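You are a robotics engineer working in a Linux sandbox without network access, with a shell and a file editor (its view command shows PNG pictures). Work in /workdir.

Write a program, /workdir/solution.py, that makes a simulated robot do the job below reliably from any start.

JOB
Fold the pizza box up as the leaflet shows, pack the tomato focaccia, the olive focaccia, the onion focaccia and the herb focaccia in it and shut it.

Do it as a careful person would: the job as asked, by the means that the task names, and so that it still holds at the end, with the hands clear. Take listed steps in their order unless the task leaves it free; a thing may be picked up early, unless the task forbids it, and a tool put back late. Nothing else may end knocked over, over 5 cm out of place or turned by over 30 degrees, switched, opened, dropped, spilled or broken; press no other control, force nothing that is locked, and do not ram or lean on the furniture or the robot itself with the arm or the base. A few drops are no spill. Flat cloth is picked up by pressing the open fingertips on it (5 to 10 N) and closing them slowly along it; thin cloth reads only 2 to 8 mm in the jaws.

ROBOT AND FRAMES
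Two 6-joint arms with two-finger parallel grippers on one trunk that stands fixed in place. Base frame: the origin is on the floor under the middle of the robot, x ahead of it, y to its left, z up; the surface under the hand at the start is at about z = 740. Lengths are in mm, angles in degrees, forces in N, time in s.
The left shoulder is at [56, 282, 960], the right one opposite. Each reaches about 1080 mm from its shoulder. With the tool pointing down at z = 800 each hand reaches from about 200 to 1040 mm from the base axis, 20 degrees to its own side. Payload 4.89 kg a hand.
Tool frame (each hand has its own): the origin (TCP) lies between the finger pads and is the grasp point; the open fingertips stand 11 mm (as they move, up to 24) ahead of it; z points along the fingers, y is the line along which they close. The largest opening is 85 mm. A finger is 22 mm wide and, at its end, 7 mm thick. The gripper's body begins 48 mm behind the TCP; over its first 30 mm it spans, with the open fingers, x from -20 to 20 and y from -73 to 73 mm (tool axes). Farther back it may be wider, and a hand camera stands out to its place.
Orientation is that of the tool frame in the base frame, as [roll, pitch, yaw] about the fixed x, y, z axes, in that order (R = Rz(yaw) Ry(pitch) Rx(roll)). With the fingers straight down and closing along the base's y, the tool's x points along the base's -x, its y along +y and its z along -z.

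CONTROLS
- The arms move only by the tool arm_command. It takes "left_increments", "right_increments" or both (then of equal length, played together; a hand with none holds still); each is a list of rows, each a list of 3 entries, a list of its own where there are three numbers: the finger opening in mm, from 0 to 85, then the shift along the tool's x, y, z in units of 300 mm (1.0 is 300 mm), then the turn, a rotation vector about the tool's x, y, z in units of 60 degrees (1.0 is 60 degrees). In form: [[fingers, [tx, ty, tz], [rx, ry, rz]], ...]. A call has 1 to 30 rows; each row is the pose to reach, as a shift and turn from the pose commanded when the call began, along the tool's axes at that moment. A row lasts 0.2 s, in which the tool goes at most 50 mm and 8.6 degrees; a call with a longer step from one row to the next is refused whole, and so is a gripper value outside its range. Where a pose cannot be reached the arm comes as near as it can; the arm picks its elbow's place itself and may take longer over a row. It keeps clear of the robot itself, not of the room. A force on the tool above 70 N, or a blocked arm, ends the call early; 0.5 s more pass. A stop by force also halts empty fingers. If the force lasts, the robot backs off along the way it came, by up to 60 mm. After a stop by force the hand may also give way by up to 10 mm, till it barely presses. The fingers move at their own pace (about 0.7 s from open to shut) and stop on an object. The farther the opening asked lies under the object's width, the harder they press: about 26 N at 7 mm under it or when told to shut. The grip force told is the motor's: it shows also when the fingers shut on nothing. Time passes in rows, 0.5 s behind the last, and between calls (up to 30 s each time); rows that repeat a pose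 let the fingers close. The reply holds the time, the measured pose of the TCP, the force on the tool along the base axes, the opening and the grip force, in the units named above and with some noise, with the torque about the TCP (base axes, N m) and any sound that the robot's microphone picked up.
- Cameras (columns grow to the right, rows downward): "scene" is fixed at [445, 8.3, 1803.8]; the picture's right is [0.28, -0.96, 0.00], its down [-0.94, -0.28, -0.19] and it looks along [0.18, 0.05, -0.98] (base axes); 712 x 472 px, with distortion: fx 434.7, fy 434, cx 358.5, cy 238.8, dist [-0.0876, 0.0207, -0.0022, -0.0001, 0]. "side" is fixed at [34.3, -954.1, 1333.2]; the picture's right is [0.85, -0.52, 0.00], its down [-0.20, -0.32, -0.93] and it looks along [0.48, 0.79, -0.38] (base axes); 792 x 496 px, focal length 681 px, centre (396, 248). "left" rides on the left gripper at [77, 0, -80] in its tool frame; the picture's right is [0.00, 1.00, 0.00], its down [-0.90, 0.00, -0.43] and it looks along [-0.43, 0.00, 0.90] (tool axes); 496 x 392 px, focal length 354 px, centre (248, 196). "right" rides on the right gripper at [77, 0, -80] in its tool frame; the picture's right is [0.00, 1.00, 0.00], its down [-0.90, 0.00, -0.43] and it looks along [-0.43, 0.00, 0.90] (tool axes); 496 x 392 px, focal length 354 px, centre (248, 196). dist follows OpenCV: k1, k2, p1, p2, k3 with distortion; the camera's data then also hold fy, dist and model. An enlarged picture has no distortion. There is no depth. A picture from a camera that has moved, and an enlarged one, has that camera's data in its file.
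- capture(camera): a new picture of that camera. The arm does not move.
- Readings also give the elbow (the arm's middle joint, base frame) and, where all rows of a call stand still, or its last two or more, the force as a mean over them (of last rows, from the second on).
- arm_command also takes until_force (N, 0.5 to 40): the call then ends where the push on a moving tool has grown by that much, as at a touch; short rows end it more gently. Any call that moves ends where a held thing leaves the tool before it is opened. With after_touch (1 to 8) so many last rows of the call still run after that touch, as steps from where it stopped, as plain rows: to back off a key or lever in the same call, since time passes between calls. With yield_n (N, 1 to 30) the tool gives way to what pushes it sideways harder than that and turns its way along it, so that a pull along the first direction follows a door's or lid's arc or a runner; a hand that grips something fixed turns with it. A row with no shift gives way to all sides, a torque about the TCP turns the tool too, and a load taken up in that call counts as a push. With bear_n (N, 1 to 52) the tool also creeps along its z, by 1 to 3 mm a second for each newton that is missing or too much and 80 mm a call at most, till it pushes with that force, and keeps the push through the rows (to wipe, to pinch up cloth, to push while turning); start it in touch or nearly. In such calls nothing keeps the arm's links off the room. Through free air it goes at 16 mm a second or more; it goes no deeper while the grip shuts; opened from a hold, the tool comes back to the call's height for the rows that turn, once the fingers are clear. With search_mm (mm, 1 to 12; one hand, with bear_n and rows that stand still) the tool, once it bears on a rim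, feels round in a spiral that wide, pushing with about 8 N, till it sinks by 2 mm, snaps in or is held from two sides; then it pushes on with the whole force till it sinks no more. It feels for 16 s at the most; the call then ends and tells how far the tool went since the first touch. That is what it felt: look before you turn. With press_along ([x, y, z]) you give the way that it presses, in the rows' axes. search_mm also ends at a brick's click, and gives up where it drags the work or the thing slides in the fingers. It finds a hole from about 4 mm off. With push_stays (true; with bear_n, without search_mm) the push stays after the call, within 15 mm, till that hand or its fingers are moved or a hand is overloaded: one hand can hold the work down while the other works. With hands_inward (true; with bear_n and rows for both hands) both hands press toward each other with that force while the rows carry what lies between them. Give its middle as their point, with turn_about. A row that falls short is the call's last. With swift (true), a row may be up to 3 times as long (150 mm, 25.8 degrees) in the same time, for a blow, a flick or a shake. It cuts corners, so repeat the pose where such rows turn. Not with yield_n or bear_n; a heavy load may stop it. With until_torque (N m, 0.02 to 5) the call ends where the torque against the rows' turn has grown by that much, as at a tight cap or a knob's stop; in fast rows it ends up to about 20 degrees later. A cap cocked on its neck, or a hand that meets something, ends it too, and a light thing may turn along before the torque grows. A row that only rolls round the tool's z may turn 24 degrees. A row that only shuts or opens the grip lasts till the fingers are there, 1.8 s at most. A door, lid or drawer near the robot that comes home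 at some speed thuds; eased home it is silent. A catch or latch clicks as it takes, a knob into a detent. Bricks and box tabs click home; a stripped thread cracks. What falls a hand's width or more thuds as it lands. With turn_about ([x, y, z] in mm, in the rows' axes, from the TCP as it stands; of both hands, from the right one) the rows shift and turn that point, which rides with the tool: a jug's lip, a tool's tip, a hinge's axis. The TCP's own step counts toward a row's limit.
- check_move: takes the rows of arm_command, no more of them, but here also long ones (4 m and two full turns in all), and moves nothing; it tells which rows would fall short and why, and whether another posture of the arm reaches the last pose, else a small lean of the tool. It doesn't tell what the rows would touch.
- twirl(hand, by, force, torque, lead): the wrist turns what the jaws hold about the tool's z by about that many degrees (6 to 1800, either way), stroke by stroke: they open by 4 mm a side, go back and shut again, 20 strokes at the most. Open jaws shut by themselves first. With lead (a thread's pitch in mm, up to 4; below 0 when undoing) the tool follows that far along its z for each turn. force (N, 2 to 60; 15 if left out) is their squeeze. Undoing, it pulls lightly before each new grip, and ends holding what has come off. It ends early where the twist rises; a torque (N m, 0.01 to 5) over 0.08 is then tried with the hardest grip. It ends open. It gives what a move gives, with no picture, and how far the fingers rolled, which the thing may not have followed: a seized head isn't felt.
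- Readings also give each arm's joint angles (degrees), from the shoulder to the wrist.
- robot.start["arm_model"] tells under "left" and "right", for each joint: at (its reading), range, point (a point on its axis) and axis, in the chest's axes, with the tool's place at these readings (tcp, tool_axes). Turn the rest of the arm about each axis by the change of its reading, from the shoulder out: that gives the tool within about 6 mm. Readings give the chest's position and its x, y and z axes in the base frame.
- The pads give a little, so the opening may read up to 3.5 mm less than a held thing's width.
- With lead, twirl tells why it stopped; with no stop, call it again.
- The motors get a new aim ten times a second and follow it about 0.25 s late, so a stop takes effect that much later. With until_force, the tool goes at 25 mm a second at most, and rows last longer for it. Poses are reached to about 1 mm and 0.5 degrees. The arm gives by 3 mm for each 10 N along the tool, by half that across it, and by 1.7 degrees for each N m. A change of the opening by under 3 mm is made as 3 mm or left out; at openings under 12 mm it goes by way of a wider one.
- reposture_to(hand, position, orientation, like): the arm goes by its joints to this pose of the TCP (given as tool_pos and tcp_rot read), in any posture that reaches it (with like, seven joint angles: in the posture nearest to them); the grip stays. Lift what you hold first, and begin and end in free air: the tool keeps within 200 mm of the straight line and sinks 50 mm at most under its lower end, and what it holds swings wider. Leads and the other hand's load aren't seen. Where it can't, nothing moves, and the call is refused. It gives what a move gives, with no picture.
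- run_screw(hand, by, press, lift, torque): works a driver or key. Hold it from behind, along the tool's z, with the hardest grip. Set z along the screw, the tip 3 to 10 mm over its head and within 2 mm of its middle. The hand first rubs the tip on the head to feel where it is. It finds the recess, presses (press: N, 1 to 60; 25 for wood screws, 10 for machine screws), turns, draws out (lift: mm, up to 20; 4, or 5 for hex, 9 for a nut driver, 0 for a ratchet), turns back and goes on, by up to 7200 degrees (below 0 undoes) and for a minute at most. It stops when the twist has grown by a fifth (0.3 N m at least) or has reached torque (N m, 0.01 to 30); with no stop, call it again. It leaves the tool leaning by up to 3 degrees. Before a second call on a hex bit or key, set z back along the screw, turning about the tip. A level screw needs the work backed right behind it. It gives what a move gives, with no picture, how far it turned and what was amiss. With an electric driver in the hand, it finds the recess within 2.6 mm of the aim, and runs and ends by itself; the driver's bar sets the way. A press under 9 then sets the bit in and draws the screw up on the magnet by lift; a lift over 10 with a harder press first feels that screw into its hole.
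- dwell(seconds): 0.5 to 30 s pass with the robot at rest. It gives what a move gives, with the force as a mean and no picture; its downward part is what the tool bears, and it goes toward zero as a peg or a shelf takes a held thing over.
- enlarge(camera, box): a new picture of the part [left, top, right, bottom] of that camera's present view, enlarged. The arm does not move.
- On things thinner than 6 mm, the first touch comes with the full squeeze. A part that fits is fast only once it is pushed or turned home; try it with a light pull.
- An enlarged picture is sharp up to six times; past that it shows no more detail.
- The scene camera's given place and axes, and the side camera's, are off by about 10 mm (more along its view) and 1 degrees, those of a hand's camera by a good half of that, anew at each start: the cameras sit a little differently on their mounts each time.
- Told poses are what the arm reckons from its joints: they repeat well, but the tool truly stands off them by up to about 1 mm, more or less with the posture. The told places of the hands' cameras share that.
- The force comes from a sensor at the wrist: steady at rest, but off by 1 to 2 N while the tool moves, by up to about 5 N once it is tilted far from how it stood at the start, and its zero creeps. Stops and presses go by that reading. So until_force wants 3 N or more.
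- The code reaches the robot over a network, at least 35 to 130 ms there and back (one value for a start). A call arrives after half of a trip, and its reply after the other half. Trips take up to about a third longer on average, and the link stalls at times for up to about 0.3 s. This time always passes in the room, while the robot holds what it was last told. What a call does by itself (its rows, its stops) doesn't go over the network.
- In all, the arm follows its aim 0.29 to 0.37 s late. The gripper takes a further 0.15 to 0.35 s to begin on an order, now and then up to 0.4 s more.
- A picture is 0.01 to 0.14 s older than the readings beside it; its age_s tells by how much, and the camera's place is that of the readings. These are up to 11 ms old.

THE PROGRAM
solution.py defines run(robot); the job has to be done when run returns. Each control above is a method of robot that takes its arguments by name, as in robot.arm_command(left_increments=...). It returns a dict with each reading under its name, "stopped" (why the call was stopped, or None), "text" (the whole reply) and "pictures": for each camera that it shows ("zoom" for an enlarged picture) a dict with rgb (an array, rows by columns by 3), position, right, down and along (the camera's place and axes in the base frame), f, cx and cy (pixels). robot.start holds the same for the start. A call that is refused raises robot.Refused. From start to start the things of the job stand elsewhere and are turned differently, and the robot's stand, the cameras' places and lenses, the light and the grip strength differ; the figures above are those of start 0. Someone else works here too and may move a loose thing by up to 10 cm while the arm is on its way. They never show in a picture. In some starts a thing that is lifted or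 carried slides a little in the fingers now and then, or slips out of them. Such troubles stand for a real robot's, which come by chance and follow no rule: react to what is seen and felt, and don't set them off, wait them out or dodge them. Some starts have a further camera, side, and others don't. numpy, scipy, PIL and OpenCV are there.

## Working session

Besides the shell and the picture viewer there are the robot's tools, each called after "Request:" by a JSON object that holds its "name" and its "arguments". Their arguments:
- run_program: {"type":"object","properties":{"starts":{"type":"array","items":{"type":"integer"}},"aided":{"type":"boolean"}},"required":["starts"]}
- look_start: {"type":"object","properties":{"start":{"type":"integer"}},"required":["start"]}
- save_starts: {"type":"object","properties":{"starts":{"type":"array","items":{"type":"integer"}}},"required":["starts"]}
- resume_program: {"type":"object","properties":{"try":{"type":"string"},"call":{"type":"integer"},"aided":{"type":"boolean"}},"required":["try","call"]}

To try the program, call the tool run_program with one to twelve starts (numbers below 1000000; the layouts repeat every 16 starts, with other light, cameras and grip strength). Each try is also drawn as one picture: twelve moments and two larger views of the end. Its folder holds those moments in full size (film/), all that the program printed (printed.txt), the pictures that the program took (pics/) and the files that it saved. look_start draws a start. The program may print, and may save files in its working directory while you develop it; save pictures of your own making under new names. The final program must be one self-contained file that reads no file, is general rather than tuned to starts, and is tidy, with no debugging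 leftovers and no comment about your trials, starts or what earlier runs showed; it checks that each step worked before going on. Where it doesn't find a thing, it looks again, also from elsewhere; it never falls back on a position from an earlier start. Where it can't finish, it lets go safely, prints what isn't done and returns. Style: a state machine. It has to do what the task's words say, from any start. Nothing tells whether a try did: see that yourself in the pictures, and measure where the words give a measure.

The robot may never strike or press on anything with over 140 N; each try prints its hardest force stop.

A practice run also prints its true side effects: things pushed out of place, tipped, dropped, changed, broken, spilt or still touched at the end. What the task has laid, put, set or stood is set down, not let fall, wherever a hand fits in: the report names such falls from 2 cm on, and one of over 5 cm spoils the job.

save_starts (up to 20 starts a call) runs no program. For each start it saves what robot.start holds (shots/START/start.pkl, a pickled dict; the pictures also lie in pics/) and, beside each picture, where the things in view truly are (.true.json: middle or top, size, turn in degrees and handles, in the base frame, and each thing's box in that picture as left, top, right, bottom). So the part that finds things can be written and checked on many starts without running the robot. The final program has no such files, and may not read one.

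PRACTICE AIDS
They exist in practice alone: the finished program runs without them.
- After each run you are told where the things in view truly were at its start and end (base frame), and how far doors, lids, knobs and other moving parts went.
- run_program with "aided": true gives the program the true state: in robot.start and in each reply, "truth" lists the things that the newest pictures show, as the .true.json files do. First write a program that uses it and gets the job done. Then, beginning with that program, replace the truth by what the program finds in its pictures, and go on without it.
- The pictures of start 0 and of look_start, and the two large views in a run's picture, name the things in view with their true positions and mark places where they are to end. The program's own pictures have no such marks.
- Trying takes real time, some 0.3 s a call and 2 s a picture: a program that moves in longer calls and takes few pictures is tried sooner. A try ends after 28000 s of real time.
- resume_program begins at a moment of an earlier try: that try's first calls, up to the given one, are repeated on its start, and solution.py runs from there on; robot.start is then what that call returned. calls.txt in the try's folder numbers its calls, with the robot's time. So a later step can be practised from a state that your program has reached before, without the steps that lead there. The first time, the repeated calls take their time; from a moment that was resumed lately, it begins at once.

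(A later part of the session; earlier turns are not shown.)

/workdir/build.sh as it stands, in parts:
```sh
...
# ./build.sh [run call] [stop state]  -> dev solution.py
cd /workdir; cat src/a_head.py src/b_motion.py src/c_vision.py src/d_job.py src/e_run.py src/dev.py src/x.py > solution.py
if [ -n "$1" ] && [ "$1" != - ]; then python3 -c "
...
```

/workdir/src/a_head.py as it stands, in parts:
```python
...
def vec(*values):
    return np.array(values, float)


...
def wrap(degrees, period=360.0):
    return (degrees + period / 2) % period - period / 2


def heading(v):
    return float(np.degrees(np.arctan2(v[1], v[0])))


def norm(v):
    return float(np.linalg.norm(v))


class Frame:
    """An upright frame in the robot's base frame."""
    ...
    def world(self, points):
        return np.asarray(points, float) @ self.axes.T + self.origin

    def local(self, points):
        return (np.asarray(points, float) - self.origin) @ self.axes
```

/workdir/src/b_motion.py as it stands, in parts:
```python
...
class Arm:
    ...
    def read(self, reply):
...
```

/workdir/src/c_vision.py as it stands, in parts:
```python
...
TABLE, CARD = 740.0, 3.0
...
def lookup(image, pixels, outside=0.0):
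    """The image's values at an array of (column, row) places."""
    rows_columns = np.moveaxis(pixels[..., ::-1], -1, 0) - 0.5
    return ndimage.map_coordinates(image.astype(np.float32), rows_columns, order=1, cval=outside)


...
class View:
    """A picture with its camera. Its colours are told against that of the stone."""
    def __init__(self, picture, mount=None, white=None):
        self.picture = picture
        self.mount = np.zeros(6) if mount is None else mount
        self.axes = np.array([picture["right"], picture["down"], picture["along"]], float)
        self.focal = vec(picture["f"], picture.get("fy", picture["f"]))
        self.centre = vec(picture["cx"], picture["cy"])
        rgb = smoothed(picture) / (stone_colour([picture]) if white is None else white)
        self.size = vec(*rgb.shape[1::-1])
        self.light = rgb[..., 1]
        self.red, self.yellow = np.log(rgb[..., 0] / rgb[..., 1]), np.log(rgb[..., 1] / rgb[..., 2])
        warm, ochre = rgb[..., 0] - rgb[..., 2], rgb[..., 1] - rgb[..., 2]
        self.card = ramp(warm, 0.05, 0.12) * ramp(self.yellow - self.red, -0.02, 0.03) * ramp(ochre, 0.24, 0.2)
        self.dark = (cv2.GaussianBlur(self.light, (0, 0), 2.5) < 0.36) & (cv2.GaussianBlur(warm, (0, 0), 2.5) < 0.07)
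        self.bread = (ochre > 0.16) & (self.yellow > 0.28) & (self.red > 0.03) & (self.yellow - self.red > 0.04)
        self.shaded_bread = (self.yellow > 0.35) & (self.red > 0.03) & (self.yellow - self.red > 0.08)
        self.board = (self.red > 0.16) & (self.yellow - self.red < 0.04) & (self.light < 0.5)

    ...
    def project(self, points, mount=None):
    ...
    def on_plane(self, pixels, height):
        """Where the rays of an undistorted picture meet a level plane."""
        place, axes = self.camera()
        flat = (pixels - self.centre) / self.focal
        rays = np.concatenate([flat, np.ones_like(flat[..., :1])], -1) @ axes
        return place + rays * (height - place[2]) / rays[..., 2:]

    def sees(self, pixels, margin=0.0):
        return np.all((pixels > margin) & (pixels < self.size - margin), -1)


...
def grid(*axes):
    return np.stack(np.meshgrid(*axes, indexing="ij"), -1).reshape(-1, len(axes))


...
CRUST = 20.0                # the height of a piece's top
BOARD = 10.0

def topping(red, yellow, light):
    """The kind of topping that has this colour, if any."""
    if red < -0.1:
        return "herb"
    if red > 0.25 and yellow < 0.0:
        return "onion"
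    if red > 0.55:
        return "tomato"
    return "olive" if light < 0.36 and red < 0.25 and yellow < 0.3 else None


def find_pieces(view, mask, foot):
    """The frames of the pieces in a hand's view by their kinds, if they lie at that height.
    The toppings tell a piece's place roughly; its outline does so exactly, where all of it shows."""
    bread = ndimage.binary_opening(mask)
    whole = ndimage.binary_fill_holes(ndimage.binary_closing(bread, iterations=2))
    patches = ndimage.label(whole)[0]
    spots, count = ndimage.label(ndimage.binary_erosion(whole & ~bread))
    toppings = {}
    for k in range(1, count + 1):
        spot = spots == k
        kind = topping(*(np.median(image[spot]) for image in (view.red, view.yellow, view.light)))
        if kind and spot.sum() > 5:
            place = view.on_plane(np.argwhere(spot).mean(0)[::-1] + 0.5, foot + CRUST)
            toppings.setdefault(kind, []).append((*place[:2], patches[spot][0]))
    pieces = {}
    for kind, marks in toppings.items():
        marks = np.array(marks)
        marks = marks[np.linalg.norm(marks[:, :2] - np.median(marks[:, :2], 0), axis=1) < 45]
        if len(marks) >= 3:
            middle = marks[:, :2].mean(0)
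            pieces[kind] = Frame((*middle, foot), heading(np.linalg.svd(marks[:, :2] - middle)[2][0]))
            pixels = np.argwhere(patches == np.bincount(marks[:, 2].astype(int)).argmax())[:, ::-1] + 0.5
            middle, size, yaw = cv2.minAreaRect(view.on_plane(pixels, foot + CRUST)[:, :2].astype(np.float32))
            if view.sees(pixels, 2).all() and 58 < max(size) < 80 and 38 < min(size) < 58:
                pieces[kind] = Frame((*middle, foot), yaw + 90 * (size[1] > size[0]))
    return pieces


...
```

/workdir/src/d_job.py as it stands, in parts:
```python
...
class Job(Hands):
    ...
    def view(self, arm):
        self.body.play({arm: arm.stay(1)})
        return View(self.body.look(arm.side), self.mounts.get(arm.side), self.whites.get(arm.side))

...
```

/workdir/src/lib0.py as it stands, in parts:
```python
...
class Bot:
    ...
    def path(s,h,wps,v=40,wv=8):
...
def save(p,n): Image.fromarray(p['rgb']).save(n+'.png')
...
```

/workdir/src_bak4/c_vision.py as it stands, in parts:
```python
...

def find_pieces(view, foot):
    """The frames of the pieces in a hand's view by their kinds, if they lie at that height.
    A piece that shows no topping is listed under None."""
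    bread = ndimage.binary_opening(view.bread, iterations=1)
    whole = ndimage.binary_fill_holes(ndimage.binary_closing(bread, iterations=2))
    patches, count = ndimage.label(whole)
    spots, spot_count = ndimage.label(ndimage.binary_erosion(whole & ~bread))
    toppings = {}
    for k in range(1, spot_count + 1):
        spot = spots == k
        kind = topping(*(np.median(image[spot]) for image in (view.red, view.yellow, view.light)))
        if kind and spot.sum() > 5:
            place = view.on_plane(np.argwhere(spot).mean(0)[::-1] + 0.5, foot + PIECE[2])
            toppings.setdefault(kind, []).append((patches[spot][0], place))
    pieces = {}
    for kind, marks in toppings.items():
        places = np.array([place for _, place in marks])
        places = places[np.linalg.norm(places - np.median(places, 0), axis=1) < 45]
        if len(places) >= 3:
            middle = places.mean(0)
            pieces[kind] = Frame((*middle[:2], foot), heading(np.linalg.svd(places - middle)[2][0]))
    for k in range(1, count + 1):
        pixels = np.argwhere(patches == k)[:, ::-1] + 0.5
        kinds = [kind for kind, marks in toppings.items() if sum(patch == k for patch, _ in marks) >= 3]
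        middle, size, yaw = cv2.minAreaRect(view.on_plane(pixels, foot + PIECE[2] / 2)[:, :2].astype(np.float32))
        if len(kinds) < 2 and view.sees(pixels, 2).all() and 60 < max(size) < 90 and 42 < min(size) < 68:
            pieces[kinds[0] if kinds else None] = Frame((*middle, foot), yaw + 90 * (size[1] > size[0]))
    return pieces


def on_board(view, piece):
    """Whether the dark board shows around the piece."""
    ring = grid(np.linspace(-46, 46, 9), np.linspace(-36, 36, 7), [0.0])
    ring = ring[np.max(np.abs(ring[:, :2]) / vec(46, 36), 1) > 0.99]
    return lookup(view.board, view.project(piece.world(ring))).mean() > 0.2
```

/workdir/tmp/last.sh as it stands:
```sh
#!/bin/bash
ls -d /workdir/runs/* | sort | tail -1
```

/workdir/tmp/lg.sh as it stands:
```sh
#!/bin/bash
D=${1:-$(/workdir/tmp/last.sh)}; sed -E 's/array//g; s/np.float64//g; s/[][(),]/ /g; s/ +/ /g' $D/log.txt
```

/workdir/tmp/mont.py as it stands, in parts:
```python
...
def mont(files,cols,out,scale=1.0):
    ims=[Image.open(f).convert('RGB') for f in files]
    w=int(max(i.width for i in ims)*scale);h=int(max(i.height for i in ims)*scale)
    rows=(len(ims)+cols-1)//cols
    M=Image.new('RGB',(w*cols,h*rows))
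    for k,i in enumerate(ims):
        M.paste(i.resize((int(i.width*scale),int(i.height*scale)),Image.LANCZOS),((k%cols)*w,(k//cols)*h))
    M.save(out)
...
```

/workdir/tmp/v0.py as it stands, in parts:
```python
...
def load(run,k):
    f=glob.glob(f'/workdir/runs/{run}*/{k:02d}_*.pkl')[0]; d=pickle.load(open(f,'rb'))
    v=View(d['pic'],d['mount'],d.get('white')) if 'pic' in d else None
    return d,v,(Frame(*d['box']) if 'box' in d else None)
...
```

Request:
{"name": "run_program", "arguments": {"starts": [0,5,7,8,10,13], "aided": true}}

```text
start 0: the program ran to its end; ended at 860 s after 415 calls; force stops 0; side effects: none; picture: runs/054_start0/film.png
truly, at the start (base frame, mm): pizza box middle [623.0, 130.0, 741.0], turned -4.0 degrees; tomato focaccia middle [816.0, -169.0, 760.0], turned 113.0 degrees; pizza box inside top [624.0, 132.0, 743.0], turned -4.0 degrees; olive focaccia middle [744.0, -205.0, 760.0], turned 107.0 degrees; onion focaccia middle [666.0, -225.0, 760.0], turned 113.0 degrees; herb focaccia middle [594.0, -261.0, 760.0], turned 107.0 degrees; pizza box right back ear middle [746.0, 243.0, 741.0], turned to 0.0 degrees (shut 90.0, open 0.0); pizza box back wall middle [631.0, 251.0, 741.0], turned to -0.0 degrees (shut 90.0, open 0.0); pizza box right lid wing middle [744.0, 362.0, 741.0], turned to 0.0 degrees (shut 90.0, open 0.0); pizza box lid middle [638.0, 366.0, 741.0], turned to 0.0 degrees (shut 90.0, open 0.0); pizza box right side middle [739.0, 123.0, 741.0], turned to 0.0 degrees (shut 90.0, open 0.0); pizza box left back ear middle [516.0, 257.0, 741.0], turned to 0.0 degrees (shut 90.0, open 0.0); pizza box left lid wing middle [533.0, 376.0, 741.0], turned to 0.0 degrees (shut 90.0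, open 0.0); pizza box lid flap middle [645.0, 477.0, 741.0], turned to 0.0 degrees (shut 90.0, open 0.0); pizza box left side middle [508.0, 137.0, 741.0], turned to 0.0 degrees (shut 90.0, open 0.0); pizza box right front ear middle [731.0, 1.0, 741.0], turned to -0.0 degrees (shut 90.0, open 0.0)
truly, at the end (base frame, mm): pizza box middle [598.0, 97.0, 741.0], turned -2.0 degrees; tomato focaccia middle [641.0, 134.0, 753.0], turned 178.0 degrees; pizza box inside top [598.0, 99.0, 743.0], turned -2.0 degrees; olive focaccia middle [560.0, 136.0, 753.0], turned 178.0 degrees; onion focaccia middle [636.0, 67.0, 753.0], turned 178.0 degrees; herb focaccia middle [557.0, 70.0, 753.0], turned 178.0 degrees; pizza box left back ear middle [536.0, 193.0, 766.0], turned to 89.4 degrees (shut 90.0, open 0.0); pizza box back wall middle [601.0, 195.0, 766.0], turned to 87.4 degrees (shut 90.0, open 0.0)
truly, parts that move: pizza box right back ear turns from 90 (shut) to 0 (open) degrees: 0 at the start, -8.3 to 148.4 on the way, 89.4 at the end; pizza box back wall turns from 90 (shut) to 0 (open) degrees: -0 at the start, -0.6 to 90.5 on the way, 87.4 at the end; pizza box right lid wing turns from 90 (shut) to 0 (open) degrees: 0 at the start, 0 to 154.5 on the way, 91.2 at the end; pizza box lid turns from 90 (shut) to 0 (open) degrees: 0 at the start, -0.8 to 93.6 on the way, 93.6 at the end; pizza box right side turns from 90 (shut) to 0 (open) degrees: 0 at the start, 0 to 138.5 on the way, 89.4 at the end; pizza box left back ear turns from 90 (shut) to 0 (open) degrees: 0 at the start, -9.2 to 148.6 on the way, 89.4 at the end; pizza box left lid wing turns from 90 (shut) to 0 (open) degrees: 0 at the start, 0 to 154.3 on the way, 89.6 at the end; pizza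 box lid flap turns from 90 (shut) to 0 (open) degrees: 0 at the start, 0 to 102.8 on the way, 86.1 at the end
The box is folded, packed and shut.

start 5: the program ran to its end; ended at 844 s after 431 calls; force stops 0; side effects: none; picture: runs/054_start5/film.png
truly, at the start (base frame, mm): pizza box middle [792.0, 42.0, 741.0], turned -5.0 degrees; tomato focaccia middle [918.0, -383.0, 760.0], turned -30.0 degrees; pizza box inside top [793.0, 44.0, 743.0], turned -5.0 degrees; olive focaccia middle [954.0, -311.0, 760.0], turned -36.0 degrees; onion focaccia middle [1004.0, -248.0, 760.0], turned -30.0 degrees; herb focaccia middle [1040.0, -177.0, 760.0], turned -36.0 degrees; pizza box left side middle [677.0, 52.0, 741.0], turned to 0.0 degrees (shut 90.0, open 0.0); pizza box left back ear middle [688.0, 172.0, 741.0], turned to 0.0 degrees (shut 90.0, open 0.0); pizza box left front ear middle [667.0, -70.0, 741.0], turned to -0.0 degrees (shut 90.0, open 0.0); pizza box inner wall middle [777.0, -133.0, 741.0], turned to 0.0 degrees (shut 90.0, open 0.0); pizza box left lid wing middle [708.0, 290.0, 741.0], turned to 0.0 degrees (shut 90.0, open 0.0); pizza box back wall middle [803.0, 162.0, 741.0], turned to -0.0 degrees (shut 90.0, open 0.0); pizza box wall top middle [780.0, -106.0, 741.0], turned to -0.0 degrees (shut 90.0, open 0.0); pizza box front wall middle [782.0, -78.0, 741.0], turned to -0.0 degrees (shut 90.0, open 0.0)
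truly, at the end (base frame, mm): pizza box middle [696.0, 82.0, 741.0], turned -2.0 degrees; tomato focaccia middle [738.0, 119.0, 753.0], turned -2.0 degrees; pizza box inside top [696.0, 84.0, 743.0], turned -2.0 degrees; olive focaccia middle [658.0, 121.0, 753.0], turned -3.0 degrees; onion focaccia middle [736.0, 51.0, 753.0], turned -2.0 degrees; herb focaccia middle [658.0, 55.0, 753.0], turned -3.0 degrees; pizza box left back ear middle [635.0, 178.0, 766.0], turned to 89.4 degrees (shut 90.0, open 0.0)
truly, parts that move: pizza box left side turns from 90 (shut) to 0 (open) degrees: 0 at the start, -0.1 to 139.2 on the way, 89.5 at the end; pizza box left back ear turns from 90 (shut) to 0 (open) degrees: 0 at the start, -9.7 to 148.7 on the way, 89.4 at the end; pizza box left front ear turns from 90 (shut) to 0 (open) degrees: -0 at the start, -9.7 to 141.6 on the way, 89.6 at the end; pizza box inner wall turns from 90 (shut) to 0 (open) degrees: 0 at the start, 0 to 122.2 on the way, 92.1 at the end; pizza box left lid wing turns from 90 (shut) to 0 (open) degrees: 0 at the start, 0 to 155.6 on the way, 89.5 at the end; pizza box back wall turns from 90 (shut) to 0 (open) degrees: -0 at the start, -0.3 to 90.5 on the way, 87.5 at the end; pizza box wall top turns from 90 (shut) to 0 (open) degrees: -0 at the start, -0 to 87.2 on the way, 87.1 at the end; pizza box front wall turns from 90 (shut) to 0 (open) degrees: -0 at the start, -0 to 91.5 on the way, 89.4 at the end
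The box is folded, packed and shut.

start 7: the program ran to its end; ended at 790 s after 397 calls; force stops 0; side effects: none; picture: runs/054_start7/film.png
truly, at the start (base frame, mm): pizza box middle [773.0, 162.0, 741.0], turned -11.0 degrees; tomato focaccia middle [780.0, -275.0, 760.0], turned -117.0 degrees; pizza box inside top [773.0, 164.0, 743.0], turned -11.0 degrees; olive focaccia middle [853.0, -308.0, 760.0], turned -123.0 degrees; onion focaccia middle [918.0, -355.0, 760.0], turned -117.0 degrees; herb focaccia middle [991.0, -389.0, 760.0], turned -123.0 degrees; pizza box left front ear middle [635.0, 65.0, 741.0], turned to -0.0 degrees (shut 90.0, open 0.0); pizza box left side middle [659.0, 185.0, 741.0], turned to 0.0 degrees (shut 90.0, open 0.0); pizza box front wall middle [749.0, 44.0, 741.0], turned to -0.0 degrees (shut 90.0, open 0.0); pizza box wall top middle [744.0, 17.0, 741.0], turned to -0.0 degrees (shut 90.0, open 0.0); pizza box inner wall middle [738.0, -10.0, 741.0], turned to 0.0 degrees (shut 90.0, open 0.0); pizza box left back ear middle [683.0, 303.0, 741.0], turned to 0.0 degrees (shut 90.0, open 0.0); pizza box back wall middle [796.0, 281.0, 741.0], turned to -0.0 degrees (shut 90.0, open 0.0); focaccia board middle [885.0, -332.0, 745.0], turned -120.0 degrees; pizza box right front ear middle [862.0, 19.0, 741.0], turned to -0.0 degrees (shut 90.0, open 0.0); pizza box right side middle [886.0, 140.0, 741.0], turned to 0.0 degrees (shut 90.0, open 0.0)
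truly, at the end (base frame, mm): pizza box middle [697.0, 104.0, 741.0], turned -2.0 degrees; tomato focaccia middle [740.0, 142.0, 753.0], turned 179.0 degrees; pizza box inside top [697.0, 106.0, 743.0], turned -2.0 degrees; olive focaccia middle [658.0, 143.0, 753.0], turned 178.0 degrees; onion focaccia middle [735.0, 75.0, 753.0], turned 179.0 degrees; herb focaccia middle [654.0, 76.0, 753.0], turned 179.0 degrees; pizza box left back ear middle [635.0, 200.0, 766.0], turned to 89.4 degrees (shut 90.0, open 0.0)
truly, parts that move: pizza box left front ear turns from 90 (shut) to 0 (open) degrees: -0 at the start, -8.3 to 142.9 on the way, 89.6 at the end; pizza box left side turns from 90 (shut) to 0 (open) degrees: 0 at the start, -0.1 to 138.5 on the way, 89.4 at the end; pizza box front wall turns from 90 (shut) to 0 (open) degrees: -0 at the start, -0 to 93.1 on the way, 89.4 at the end; pizza box wall top turns from 90 (shut) to 0 (open) degrees: -0 at the start, -0 to 87.3 on the way, 87.3 at the end; pizza box inner wall turns from 90 (shut) to 0 (open) degrees: 0 at the start, 0 to 115.8 on the way, 91.9 at the end; pizza box left back ear turns from 90 (shut) to 0 (open) degrees: 0 at the start, -8.3 to 149.7 on the way, 89.4 at the end; pizza box back wall turns from 90 (shut) to 0 (open) degrees: -0 at the start, -0.2 to 90.5 on the way, 87.4 at the end; pizza box right front ear turns from 90 (shut) to 0 (open) degrees: -0 at the start, -9 to 141.9 on the way, 89.6 at the end
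The box is folded, packed and shut.

start 8: the program ran to its end; ended at 1079 s after 593 calls; force stops 0; side effects: focaccia broken; picture: runs/054_start8/film.png
truly, at the start (base frame, mm): pizza box middle [797.0, -2.0, 741.0], turned -12.0 degrees; tomato focaccia middle [930.0, -487.0, 760.0], turned 18.0 degrees; pizza box inside top [797.0, 0.0, 743.0], turned -12.0 degrees; olive focaccia middle [902.0, -411.0, 760.0], turned 12.0 degrees; onion focaccia middle [889.0, -332.0, 760.0], turned 18.0 degrees; herb focaccia middle [861.0, -257.0, 760.0], turned 12.0 degrees; pizza box left side middle [684.0, 22.0, 741.0], turned to 0.0 degrees (shut 90.0, open 0.0); pizza box left back ear middle [709.0, 140.0, 741.0], turned to 0.0 degrees (shut 90.0, open 0.0); pizza box left front ear middle [658.0, -97.0, 741.0], turned to -0.0 degrees (shut 90.0, open 0.0); pizza box left lid wing middle [743.0, 255.0, 741.0], turned to 0.0 degrees (shut 90.0, open 0.0); pizza box back wall middle [822.0, 117.0, 741.0], turned to -0.0 degrees (shut 90.0, open 0.0); pizza box front wall middle [772.0, -120.0, 741.0], turned to -0.0 degrees (shut 90.0, open 0.0); pizza box wall top middle [766.0, -146.0, 741.0], turned to -0.0 degrees (shut 90.0, open 0.0); pizza box inner wall middle [761.0, -173.0, 741.0], turned to 0.0 degrees (shut 90.0, open 0.0); pizza box lid middle [846.0, 230.0, 741.0], turned to 0.0 degrees (shut 90.0, open 0.0); pizza box right side middle [910.0, -25.0, 741.0], turned to 0.0 degrees (shut 90.0, open 0.0)
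truly, at the end (base frame, mm): pizza box middle [738.0, 90.0, 741.0], turned -2.0 degrees; tomato focaccia middle [788.0, 126.0, 751.0], turned -2.0 degrees; pizza box inside top [738.0, 91.0, 743.0], turned -2.0 degrees; olive focaccia middle [705.0, 132.0, 753.0], turned -2.0 degrees; onion focaccia middle [786.0, 59.0, 753.0], turned -2.0 degrees; herb focaccia middle [705.0, 62.0, 753.0], turned -3.0 degrees
truly, parts that move: pizza box left side turns from 90 (shut) to 0 (open) degrees: 0 at the start, -0.3 to 138.4 on the way, 89.1 at the end; pizza box left back ear turns from 90 (shut) to 0 (open) degrees: 0 at the start, -8.1 to 148 on the way, 89.3 at the end; pizza box left front ear turns from 90 (shut) to 0 (open) degrees: -0 at the start, -8.1 to 142.8 on the way, 89.6 at the end; pizza box left lid wing turns from 90 (shut) to 0 (open) degrees: 0 at the start, 0 to 156.7 on the way, 90 at the end; pizza box back wall turns from 90 (shut) to 0 (open) degrees: -0 at the start, -0.2 to 90.5 on the way, 86.4 at the end; pizza box front wall turns from 90 (shut) to 0 (open) degrees: -0 at the start, -0 to 91.5 on the way, 89.4 at the end; pizza box wall top turns from 90 (shut) to 0 (open) degrees: -0 at the start, -0 to 86.7 on the way, 86.6 at the end; pizza box inner wall turns from 90 (shut) to 0 (open) degrees: 0 at the start, 0 to 121.6 on the way, 92.5 at the end
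Not done: shutting the lid

start 10: the program ran to its end; ended at 831 s after 421 calls; force stops 0; side effects: none; picture: runs/054_start10/film.png
truly, at the start (base frame, mm): pizza box middle [800.0, 233.0, 741.0], turned 7.0 degrees; tomato focaccia middle [999.0, -326.0, 760.0], turned 13.0 degrees; pizza box inside top [799.0, 235.0, 743.0], turned 7.0 degrees; olive focaccia middle [978.0, -249.0, 760.0], turned 7.0 degrees; onion focaccia middle [973.0, -169.0, 760.0], turned 13.0 degrees; herb focaccia middle [951.0, -91.0, 760.0], turned 7.0 degrees; pizza box left side middle [685.0, 218.0, 741.0], turned to 0.0 degrees (shut 90.0, open 0.0); pizza box left back ear middle [670.0, 338.0, 741.0], turned to 0.0 degrees (shut 90.0, open 0.0); pizza box left front ear middle [701.0, 97.0, 741.0], turned to -0.0 degrees (shut 90.0, open 0.0); pizza box left lid wing middle [664.0, 457.0, 741.0], turned to 0.0 degrees (shut 90.0, open 0.0); pizza box back wall middle [784.0, 353.0, 741.0], turned to -0.0 degrees (shut 90.0, open 0.0); pizza box front wall middle [815.0, 113.0, 741.0], turned to -0.0 degrees (shut 90.0, open 0.0); pizza box wall top middle [818.0, 86.0, 741.0], turned to -0.0 degrees (shut 90.0, open 0.0); pizza box inner wall middle [822.0, 59.0, 741.0], turned to 0.0 degrees (shut 90.0, open 0.0)
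truly, at the end (base frame, mm): pizza box middle [687.0, 92.0, 741.0], turned 1.0 degrees; tomato focaccia middle [728.0, 132.0, 753.0], turned 1.0 degrees; pizza box inside top [687.0, 94.0, 743.0], turned 1.0 degrees; olive focaccia middle [654.0, 130.0, 753.0], turned 1.0 degrees; onion focaccia middle [733.0, 66.0, 753.0], turned 1.0 degrees; herb focaccia middle [648.0, 65.0, 753.0], turned 1.0 degrees; pizza box left back ear middle [621.0, 185.0, 766.0], turned to 89.6 degrees (shut 90.0, open 0.0)
truly, parts that move: pizza box left side turns from 90 (shut) to 0 (open) degrees: 0 at the start, -0.1 to 138.4 on the way, 89.2 at the end; pizza box left back ear turns from 90 (shut) to 0 (open) degrees: 0 at the start, -8 to 148.6 on the way, 89.6 at the end; pizza box left front ear turns from 90 (shut) to 0 (open) degrees: -0 at the start, -8 to 140.2 on the way, 89.6 at the end; pizza box left lid wing turns from 90 (shut) to 0 (open) degrees: 0 at the start, -0.3 to 154.9 on the way, 89.3 at the end; pizza box back wall turns from 90 (shut) to 0 (open) degrees: -0 at the start, -0.1 to 90.6 on the way, 89.6 at the end; pizza box front wall turns from 90 (shut) to 0 (open) degrees: -0 at the start, -0 to 91.3 on the way, 89.4 at the end; pizza box wall top turns from 90 (shut) to 0 (open) degrees: -0 at the start, -0 to 97.3 on the way, 90.3 at the end; pizza box inner wall turns from 90 (shut) to 0 (open) degrees: 0 at the start, 0 to 107.6 on the way, 88.8 at the end
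The box is folded, packed and shut.

start 13: the program ran to its end; ended at 886 s after 432 calls; force stops 0; side effects: none; picture: runs/054_start13/film.png
truly, at the start (base frame, mm): pizza box middle [802.0, 164.0, 741.0], turned 0.0 degrees; tomato focaccia middle [747.0, -171.0, 760.0], turned -96.0 degrees; pizza box inside top [802.0, 165.0, 743.0], turned 0.0 degrees; olive focaccia middle [827.0, -175.0, 760.0], turned -102.0 degrees; onion focaccia middle [905.0, -196.0, 760.0], turned -96.0 degrees; herb focaccia middle [985.0, -200.0, 760.0], turned -102.0 degrees; pizza box left side middle [687.0, 164.0, 741.0], turned to 0.0 degrees (shut 90.0, open 0.0); pizza box left back ear middle [687.0, 284.0, 741.0], turned to 0.0 degrees (shut 90.0, open 0.0); pizza box left front ear middle [687.0, 41.0, 741.0], turned to -0.0 degrees (shut 90.0, open 0.0); pizza box left lid wing middle [697.0, 403.0, 741.0], turned to 0.0 degrees (shut 90.0, open 0.0); pizza box back wall middle [803.0, 284.0, 741.0], turned to -0.0 degrees (shut 90.0, open 0.0); pizza box front wall middle [802.0, 43.0, 741.0], turned to -0.0 degrees (shut 90.0, open 0.0); pizza box wall top middle [802.0, 15.0, 741.0], turned to -0.0 degrees (shut 90.0, open 0.0); pizza box inner wall middle [802.0, -12.0, 741.0], turned to 0.0 degrees (shut 90.0, open 0.0); pizza box lid middle [803.0, 400.0, 741.0], turned to 0.0 degrees (shut 90.0, open 0.0)
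truly, at the end (base frame, mm): pizza box middle [743.0, 100.0, 741.0], turned -2.0 degrees; tomato focaccia middle [786.0, 137.0, 753.0], turned 179.0 degrees; pizza box inside top [743.0, 102.0, 743.0], turned -2.0 degrees; olive focaccia middle [705.0, 139.0, 753.0], turned 179.0 degrees; onion focaccia middle [781.0, 70.0, 753.0], turned 179.0 degrees; herb focaccia middle [703.0, 73.0, 753.0], turned 179.0 degrees
truly, parts that move: pizza box left side turns from 90 (shut) to 0 (open) degrees: 0 at the start, -0.1 to 139.9 on the way, 89.5 at the end; pizza box left back ear turns from 90 (shut) to 0 (open) degrees: 0 at the start, -11.2 to 147.7 on the way, 89.4 at the end; pizza box left front ear turns from 90 (shut) to 0 (open) degrees: -0 at the start, -11.2 to 142.5 on the way, 89.6 at the end; pizza box left lid wing turns from 90 (shut) to 0 (open) degrees: 0 at the start, 0 to 156.1 on the way, 89.9 at the end; pizza box back wall turns from 90 (shut) to 0 (open) degrees: -0 at the start, -0.2 to 90.5 on the way, 87.5 at the end; pizza box front wall turns from 90 (shut) to 0 (open) degrees: -0 at the start, -0 to 92 on the way, 89.4 at the end; pizza box wall top turns from 90 (shut) to 0 (open) degrees: -0 at the start, -0 to 86 on the way, 86 at the end; pizza box inner wall turns from 90 (shut) to 0 (open) degrees: 0 at the start, 0 to 109.3 on the way, 93.1 at the end
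The box is folded, packed and shut.
```

```bash
cd /workdir; cp -r src src_bak5; tmp/lg.sh runs/054_start8 | sed -n '/check_packing/,$p' | grep -v -E "^==|feel" | cut -c1-200 | head -70
```

```text
 #277 see24 158 0.86 moved -0.5 -3.1 -0.4 err -0.5 -0. -0.5 | fB=88
 #277 pcs25
 #283 pcs26 herb 858.5 -256.5 750. 12 err -2.5 0.5 0.5 0 tilt 0 ; onion 886.3 -331.8 750. 18 err -2.7 0.2 0.5 0 tilt 0 ;
 #286 pcs27 herb 859. -257.4 750. 11 err -2. -0.4 0.5 -1 tilt 0 ; onion 886.4 -332. 750. 18 err -2.6 -0. 0.5 0 tilt 0 ; olive 898.9 -410.5 750. 12 err -3.1 0.5 0.5 0 tilt 0 ;
 #289 pcs28 onion 886.8 -332.5 750. 18 err -2.2 -0.5 0.5 0 tilt 0 ; olive 899. -411.3 750. 11 err -3. -0.3 0.5 -1 tilt 0 ; tomato 926.8 -485.4 750. 16 err -3.2 1.6 0.5 -2 tilt 0 ;
 #292 pcs29 olive 899.3 -412.5 750. 12 err -2.7 -1.5 0.5 0 tilt 0 ; tomato 926.6 -487.2 750. 18 err -3.4 -0.2 0.5 0 tilt 0 ;
 #295 gripped 45.5 1.2 | | R 214.3 -567.7 12. F 2.6 0.6 1.1 
 #305 pcs30 tomato 773.6 124.7 806.2 177 err -9.4 -0.3 -0.3 0 tilt 0 ;
 #307 set True True 45.5 1.4 | | R 45.5 38.5 4.8 F 1.4 0.4 -0.1 
 #313 see31 165 0.91 moved -0.5 -0. -0.1 err -1. -0.1 -0.6 | 
 #313 pcs32 tomato 787.7 122.8 741.5 177 err -1.3 -2.2 -1. 0 tilt 0 ;
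 #316 pcs33 olive 898.6 -411.6 750. 12 err -3.4 -0.6 0.5 0 tilt 0 ; onion 886.6 -333.1 750. 18 err -2.4 -1.1 0.5 0 tilt 0 ;
 #319 pcs34 olive 897.9 -411.8 750. 12 err -4.1 -0.8 0.5 0 tilt 0 ; onion 885.7 -333.3 750. 17 err -3.3 -1.3 0.5 -1 tilt 0 ;
 #322 gripped 45.9 1.1 | | R 183.9 -493. 12. F 1.6 0.1 1.3 
 #332 pcs35 olive 692. 129.7 807. -9 err -10. 0.7 -0.5 -6 tilt 0 ;
 #334 set True True 45.5 1.5 | | R -33.2 37.8 4.9 F 1.8 0.6 -0.1 
 #340 see36 167 0.91 moved 0.3 0.2 0.1 err -0.7 0.1 -0.6 | 
 #340 pcs37 tomato 788.2 122.7 741.5 176 err -0.8 -2.3 -1. -1 tilt 0 ; olive 709.3 130.5 741.5 171 err -0.7 2.5 -1. -6 tilt 0 ;
 #343 pcs38 olive 718.8 127.1 741.5 -97 err 8.8 -0.9 -1. 86 tilt 0 ; tomato 787. 125. 741.5 177 err -2. -0. -1. 0 tilt 0 ;
 #346 pcs39 olive 709. 126.1 741.5 177 err -1. -1.9 -1. 0 tilt 0 ; tomato 788.4 122.9 741.5 177 err -0.6 -2.1 -1. 0 tilt 0 ;
 #349 pcs40 olive 708.3 127.9 741.5 177 err -1.7 -0.1 -1. 0 tilt 0 ; tomato 780.9 125.2 741.5 26 err -8.1 0.2 -1. 29 tilt 0 ;
 #352 gripped 45.9 0.9 | | R -30.5 37.5 3.6 F 1.5 0.8 1. 
 #362 pcs41 olive 694.7 126.4 805.4 177 err -5.3 -2.6 -1.1 -1 tilt 1 ;
 #364 set True True 45.5 1.2 | | R -36.2 37.9 4.9 F 1.8 0.5 0.3 
 #370 see42 159 0.87 moved -0.2 -0.2 -0.0 err -0.9 -0.1 -0.6 | 
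 #370 pcs43 tomato 787.9 122.6 741.5 177 err -1.1 -2.4 -1. 0 tilt 0 ; olive 703.5 125.9 741.5 177 err -0.5 -2.1 -1. -1 tilt 0 ;
 #373 pcs44 herb 858.8 -257.5 750. 11 err -2.2 -0.5 0.5 -1 tilt 0 ; onion 886.4 -332.4 750. 18 err -2.6 -0.4 0.5 0 tilt 0 ;
 #376 pcs45 herb 858.4 -258.1 750. 12 err -2.6 -1.1 0.5 0 tilt 0 ; onion 885.9 -332.7 750. 18 err -3.1 -0.7 0.5 0 tilt 0 ;
 #379 gripped 45.9 1.5 | | R 167.8 -414.8 11.9 F 2.1 0.7 0.7 
 #389 pcs46 olive 706.2 102.2 804.7 -96 err 2.2 -25.8 62.2 86 tilt 0 ; tomato 745.6 102. 804.7 13 err -43.4 -23. 62.2 16 tilt 0 ; onion 768.4 58.3 804.7 25 err -10.6 -0.7 0.2 28 tilt 1 ;
 #391 set True True 45.5 0.9 | | R 46.9 -28. 4.8 F 1.7 0.6 0.1 
 #397 see47 165 0.9 moved 0.4 0.2 0.0 err -0.5 0.1 -0.6 | 
 #397 pcs48 onion 785.6 59. 741.5 177 err -0.4 0. -1. 0 tilt 0 ; tomato 788.3 124.6 741.5 177 err -0.7 -0.4 -1. 0 tilt 0 ; olive 703.7 125.6 741.5 177 err -0.3 -2.4 -1. -1 tilt 0 ;
 #400 pcs49 herb 858. -256.7 750. 12 err -3. 0.3 0.5 0 tilt 0 ;
 #403 pcs50 herb 857.3 -257.1 750. 12 err -3.7 -0.1 0.5 0 tilt 0 ;
 #406 gripped 45.9 1.1 | | R 134.8 -340.7 12. F 2.4 0.5 1.1 
 #416 pcs51 olive 665.2 104.2 804.6 -8 err -38.8 -23.8 62.1 -6 tilt 0 ; herb 689.1 61.5 804.6 40 err -10.9 -0.5 0.1 43 tilt 0 ;
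 #418 set True True 45.5 1.2 | | R -33.8 -28.6 5.4 F 2.4 0.9 0.3 
 #424 see52 166 0.89 moved -0.3 -0.2 0.0 err -0.8 -0.1 -0.6 | 
 #424 pcs53 onion 785.7 59.1 741.5 177 err -0.3 0.1 -1. 0 tilt 0 ; herb 706.2 61.8 741.5 177 err -0.8 -0.2 -1. 0 tilt 0 ; tomato 788.3 124.7 741.5 177 err -0.7 -0.3 -1. 0 tilt 0 ; olive 704. 128.7 741
 #427 pcs54 olive 703.2 128.8 741.5 177 err -0.8 0.8 -1. -1 tilt 0 ; herb 705.5 61.8 741.5 177 err -1.5 -0.2 -1. 0 tilt 0 ; onion 785.8 58.6 741.5 177 err -0.2 -0.4 -1. 0 tilt 0 ;
 #430 pcs55 olive 703.4 128.9 741.5 177 err -0.6 0.9 -1. -1 tilt 0 ; herb 705.9 61.7 741.5 177 err -1.1 -0.3 -1. 0 tilt 0 ; onion 778.7 57.7 741.5 34 err -7.3 -1.3 -1. 37 tilt 0 ;
 #433 gripped 45.9 0.8 | | R -30. -28.8 3.9 F 2.1 0.1 0.5 
 #443 pcs56 olive 665.4 105.3 805.6 -7 err -38.6 -24.7 63.1 -5 tilt 0 ; herb 687.3 62.3 805.6 41 err -9.7 -0.7 -0.9 44 tilt 0 ;
 #445 set True True 45.5 0.9 | | R -31.2 -27.9 5.5 F 1.8 -0.2 -0.2 
 #451 see57 162 0.88 moved 0.1 0.1 -0.0 err -0.7 -0. -0.6 | 
 #451 pcs58 onion 785.7 59.1 741.5 177 err -0.3 0.1 -1. 0 tilt 0 ; herb 705.2 62.6 741.5 177 err -0.8 0.6 -1. 0 tilt 0 ; tomato 788.4 125.4 741.5 177 err -0.6 0.4 -1. 0 tilt 0 ; olive 703.8 130.3 741.
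 #454 pcs59 olive 703.4 130.7 741.5 177 err -0.6 0.7 -1. -1 tilt 0 ; herb 704.7 62.9 741.5 177 err -1.3 0.9 -1. 0 tilt 0 ; onion 785.9 58.8 741.5 177 err -0.1 -0.2 -1. 0 tilt 0 ;
 #457 pcs60 olive 703.5 130.7 741.5 178 err -0.5 0.7 -1. 0 tilt 0 ; herb 704.8 62.7 741.5 177 err -1.2 0.7 -1. 0 tilt 0 ; onion 778.7 58. 741.5 33 err -7.3 -1. -1. 36 tilt 0 ;
 #460 gripped 45.5 1.3 | | R -31.4 -27.9 3.9 F 1.7 -0.1 0.7 
 #470 pcs61 olive 665.8 106.4 805.6 -7 err -38.2 -25.6 63.1 -5 tilt 0 ; herb 687.7 62.3 805.6 42 err -9.3 -0.7 -0.9 44 tilt 1 ;
 #472 set True True 45.5 1.2 | | R -31.7 -28. 5.4 F 2. 0.3 -0.1 
 #478 see62 163 0.9 moved -0.2 0. 0.0 err -1. -0. -0.6 | 
 #478 pcs63 onion 785.5 58.8 741.5 177 err -0.5 -0.2 -1. 0 tilt 0 ; herb 704.6 62.8 741.5 177 err -0.4 0.8 -1. -1 tilt 0 ; tomato 787.9 125.3 741.5 178 err -1.1 0.3 -1. 1 tilt 0 ; olive 703.8 131.8 74
 #481 pcs64 olive 703.6 132.5 741.5 178 err -0.4 0.5 -1. 0 tilt 0 ; herb 704.2 62.7 741.5 177 err -0.8 0.7 -1. -1 tilt 0 ; onion 785.7 58.8 741.5 177 err -0.3 -0.2 -1. 0 tilt 0 ;
 #484 pcs65 olive 703.8 132.5 741.5 178 err -0.2 0.5 -1. 0 tilt 0 ; herb 704.5 62.6 741.5 177 err -0.5 0.6 -1. -1 tilt 0 ; onion 778.9 57.9 741.5 35 err -7.1 -1.1 -1. 38 tilt 0 ;
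 #487 gripped 45.9 1.4 | | R -31.4 -28. 3.1 F 1.9 0.3 0.9 
 #497 pcs66 olive 665.1 106.2 805.6 -8 err -38.9 -25.8 63.1 -6 tilt 0 ; herb 684.9 62.4 805.6 38 err -11.1 0.4 0.1 41 tilt 1 ;
 STOP stopped in row 7 right hand : the held thing left the tool; the commanded pose is now the measured one
 #499 set True True 45.5 1.3 | | R -29.2 -28. 5.2 F 1.9 0.2 -0.1 
 #505 see67 161 0.88 moved 0.1 0.1 -0.0 err -0.9 0.1 -0.6 | 
 #505 pcs68 onion 785.7 58.7 741.5 177 err -0.3 -0.3 -1. 0 tilt 0 ; herb 706.4 62.7 741.5 177 err -0.6 0.7 -1. 0 tilt 0 ; tomato 788.2 124.9 741.5 177 err -0.8 -0.1 -1. 0 tilt 0 ; olive 704. 132.5 741
 #508 pcs69 herb 715.7 61.3 741.5 -54 err 8.7 -0.7 -1. -51 tilt 0 ; olive 718. 135.4 741.5 122 err 14. 3.4 -1. -56 tilt 0 ; tomato 787.3 125.5 741.5 177 err -1.7 0.5 -1. 0 tilt 0 ; onion 784.7 59. 741
 #511 pcs70 onion 786.2 58.6 741.5 177 err 0.2 -0.4 -1. 0 tilt 0 ; herb 707.1 62.8 741.5 177 err 0.1 0.8 -1. 0 tilt 0 ; tomato 788.7 125.2 741.5 178 err -0.3 0.2 -1. 1 tilt 0 ; olive 704.6 132.3 741.5
 #514 pcs71 olive 703.9 132.6 741.5 178 err -0.1 0.6 -1. 0 tilt 0 ; herb 706.5 62.7 741.5 177 err -0.5 0.7 -1. 0 tilt 0 ; onion 778.9 57.9 741.5 37 err -7.1 -1.1 -1. 40 tilt 0 ;
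 #517 gripped 45.5 1.2 | | R -29.1 -28. 3.8 F 1.3 0.8 0.9 
 #527 pcs72 olive 664.9 106.2 806.1 -8 err -39.1 -25.8 63.6 -6 tilt 0 ; herb 686.4 62.3 806.1 40 err -9.6 0.3 -1.4 43 tilt 0 ;
 #529 set True True 45.5 1.7 | | R -30.5 -28.1 4.9 F 1.6 1. -0.4 
 #535 see73 170 0.91 moved 0.2 -0.2 -0.1 err -0.7 -0.1 -0.7 | 
 #535 pcs74 onion 785.7 59. 741.5 177 err -0.3 -0. -1. 0 tilt 0 ; herb 705. 62.6 741.5 177 err -1. 0.6 -1. 0 tilt 0 ; tomato 788.5 124.9 741.5 177 err -0.5 -0.1 -1. 0 tilt 0 ; olive 704.1 131.7 741.5 
```

```bash
cd /workdir && tmp/lg.sh runs/054_start8 | sed -n '/== shut/,$p' | cut -c1-200; python3 - <<'E'
exec(open('/workdir/tmp/v0.py').read())
import os
fs=[]
n=len(glob.glob('runs/054_start8/*.pkl'))
for k in (30,51,n-1):
    d,v,b=load('054_start8',k); im=v.picture['rgb'].copy()
    if k<60: m=v.shaded_bread; e=m^ndimage.binary_erosion(m); im[e]=(0,0,255)
    Image.fromarray(im).save(f'tmp/p{k}.png'); fs.append(f'tmp/p{k}.png')
sys.path.insert(0,'tmp'); import mont
mont.mont(fs,3,'tmp/m.png',1.0)
E
```

```text
== shut @565 t=998
 #573 half | nB=90 BW=90 LID=52 fB=90 | L 0.2 70.2 75.6 F -1.6 -0.1 1. 
 #576 low | LID=74 | L 0.3 60.5 54.2 F -0.9 1.1 1.2 R -0.4 -149.8 80. F 0.7 0.5 -0.3 
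 #577 tucked | BW=86 LID=79 FL=102 | L 0.7 61.7 55. F -0.5 3.3 1.8 R 0.2 -84.5 67.1 F -0.5 -5. -0.2 
 #578 entered | LID=82 FL=99 | L 1.1 60.8 49.1 F -0.4 2.4 8.7 R -0.4 -87.4 55.5 F 1.1 -3.5 0. 
 #581 down | LID=86 FL=91 fW=95 | L 1.6 60.4 40.7 F -3.4 1.5 21.3 R -0.2 -159.9 110.5 F 0.6 0.1 0. 
== check_lid @582 t=1047
 #589 see81 272 0.97 moved 0.2 0.3 -0.1 err -0.7 -0.7 -0.7 BW=85 86 LID=85 83 | LID=83
 #589 end False | |
```

View /workdir/tmp/m.png

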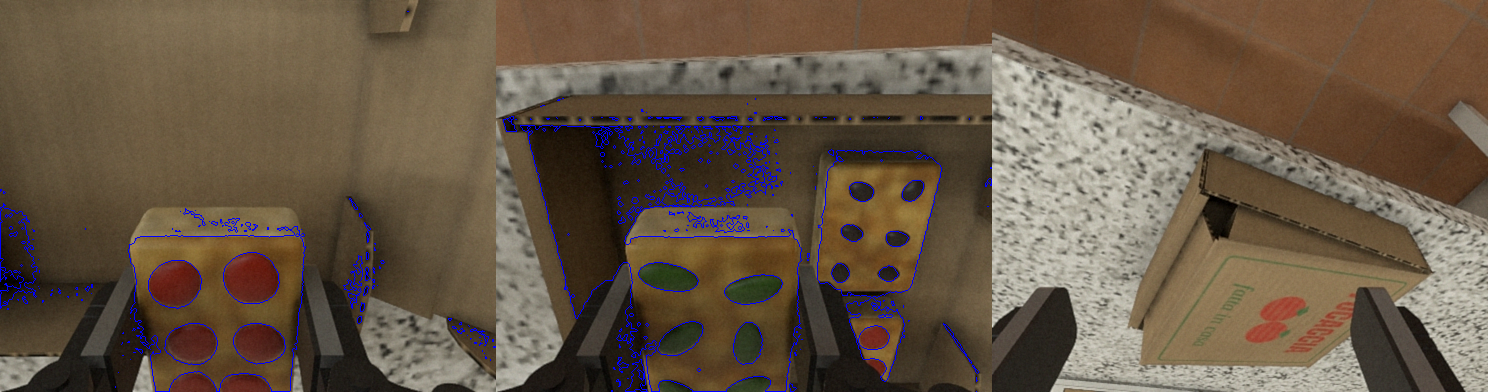

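```bash
cd /workdir && python3 - <<'E'
p='src/c_vision.py'; s=open(p).read()
def rep(a,b,n=1):
    global s
    assert s.count(a)==n,(a,s.count(a)); s=s.replace(a,b)
rep('''        self.shaded_bread = (self.yellow > 0.35) & (self.red > 0.03) & (self.yellow - self.red > 0.08)
''','')
a=s.index('def find_pieces(')
s=s[:a]+'''def find_pieces(view, foot):
    """The pieces in a hand's view by their kinds, if they lie at that height. The toppings tell
    a piece's place roughly; its outline does so exactly, where all of it shows."""
    bread = ndimage.binary_opening(view.bread)
    whole = ndimage.binary_fill_holes(ndimage.binary_closing(bread, iterations=2))
    patches = ndimage.label(whole)[0]
    spots, count = ndimage.label(ndimage.binary_erosion(whole & ~bread))
    toppings = {}
    for k in range(1, count + 1):
        spot = spots == k
        kind = topping(*(np.median(image[spot]) for image in (view.red, view.yellow, view.light)))
        if kind and spot.sum() > 5:
            place = view.on_plane(np.argwhere(spot).mean(0)[::-1] + 0.5, foot + CRUST)
            toppings.setdefault(kind, []).append((*place[:2], patches[spot][0]))
    pieces = {}
    for kind, marks in toppings.items():
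        marks = np.array(marks)
        marks = marks[np.linalg.norm(marks[:, :2] - np.median(marks[:, :2], 0), axis=1) < 45]
        if len(marks) >= 3:
            pixels = np.argwhere(patches == np.bincount(marks[:, 2].astype(int)).argmax())[:, ::-1] + 0.5
            middle, size, yaw = cv2.minAreaRect(view.on_plane(pixels, foot + CRUST)[:, :2].astype(np.float32))
            if view.sees(pixels, 2).all() and 61 < max(size) < 78 and 40 < min(size) < 56:
                pieces[kind] = Piece((*middle, foot), yaw + 90 * (size[1] > size[0]), True)
            else:
                middle = marks[:, :2].mean(0)
                pieces[kind] = Piece((*middle, foot), heading(np.linalg.svd(marks[:, :2] - middle)[2][0]), False)
    return pieces


def lying_pieces(view, box):
    """The pieces in a hand's view, each on what it lies on: the board, or else the table or the box's floor."""
    ring = grid(np.linspace(-46, 46, 9), np.linspace(-36, 36, 7), [0.0])
    ring = ring[np.max(np.abs(ring[:, :2]) / vec(46, 36), 1) > 0.99]
    pieces = find_pieces(view, TABLE + CARD / 2)
    for kind, piece in find_pieces(view, TABLE + BOARD).items():
        outside = np.abs(box.local(piece.origin)[:2]).max() > 100
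        if outside and lookup(view.board, view.project(piece.world(ring))).mean() > 0.2:
            pieces[kind] = piece
    return pieces


def slide_in_fingers(view, piece):
    """How far a held piece lies along its length from where it should, told by the edge between
    its pale cut face and its crust. None if no such edge shows."""
    xs = np.arange(-54, -12, 0.5)
    strip = piece.world(grid(xs, np.linspace(-19, 19, 20), [CRUST]))
    crust = np.percentile(lookup(view.yellow, view.project(strip)).reshape(len(xs), -1), 80, axis=1)
    rise = np.convolve(np.minimum(crust, 0.55), np.r_[np.ones(6), -np.ones(6)] / 6, "valid")
    return float(xs[rise.argmax() + 6]) + 33.5 if rise.max() > 0.1 else None
'''
rep('''def topping(''','''class Piece(Frame):
    """Where a piece lies, with its length along X."""

    def __init__(self, origin, yaw, exact=False):
        super().__init__(origin, yaw)
        self.exact = exact


def topping(''')
open(p,'w').write(s)
E
python3 - <<'E'
exec(open('/workdir/tmp/v0.py').read())
for r in sorted(glob.glob('runs/049*')+glob.glob('runs/050*')+glob.glob('runs/054*')):
    o=[];ex=[0,0];bad=[]
    for f in sorted(glob.glob(r+'/*_pcs.pkl')):
        d=pickle.load(open(f,'rb')); v=View(d['pic'],d['mount'],d.get('white')); b=Frame(*d['box'])
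        held=[t for n,t in d['truth'].items() if 'focaccia' in n and t['centre'][2]>795]
        if held and v.picture['position'][2]<925:
            t=held[0]; e=[]
            for off in(-10,0,10):
                s=slide_in_fingers(v,Frame(vec(*t['centre'])-[0,0,10.5]+b.axes[:,0]*off,b.yaw)); e.append(None if s is None else round(s+off,1))
            o.append(e[1] if None not in e and max(e)-min(e)<1.1 else e)
        else:
            for n,p in lying_pieces(v,b).items():
                t=d['truth'][n+' focaccia']; ex[p.exact]+=1
                e=(p.origin-t['centre'])[:2]; a=wrap(p.yaw-t['yaw'],180)
                if p.exact and (norm(e)>4.5 or abs(a)>3): bad.append((f[-10:-8],n,e.round(1).tolist(),round(a)))
    print(r[5:],o,ex,bad)
E
```

```text
049_start2 [-0.5, -0.5, 0.0, -0.5] [0, 26] []
050_start1 [-0.5, -0.5, -0.5, -0.5] [0, 25] []
050_start3 [1.5, 1.0, 0.5, 1.0] [0, 29] [('29', 'olive', [-2.1, -1.9], -10)]
050_start4 [-1.5, -1.0, -1.0, -0.5] [1, 29] [('34', 'onion', [2.9, -3.2], 10)]
050_start6 [0.0, 0.5, -0.5, 0.0] [0, 24] []
054_start0 [-1.0, -1.0, -0.5, -1.5] [1, 27] [('33', 'onion', [5.0, 0.4], 11)]
054_start10 [-1.5, -0.5, -1.0, -0.5] [0, 30] [('35', 'onion', [0.4, -4.4], 13)]
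054_start13 [-0.5, 0.0, 0.0, 0.0] [1, 24] [('43', 'herb', [0.1, -4.7], 0), ('44', 'herb', [-0.2, -6.1], 0)]
054_start5 [-1.0, -0.5, -2.5, 0.0, -6.0] [0, 31] [('45', 'herb', [-6.1, 1.8], 0), ('46', 'herb', [-5.8, 1.8], 1)]
054_start7 [-1.0, -0.5, -0.5, -1.5] [0, 24] []
054_start8 [-1.5, -2.0, -1.5, -2.0, -2.0, -2.0, -1.5, -2.0, -2.0, -2.5] [11, 85] []
```

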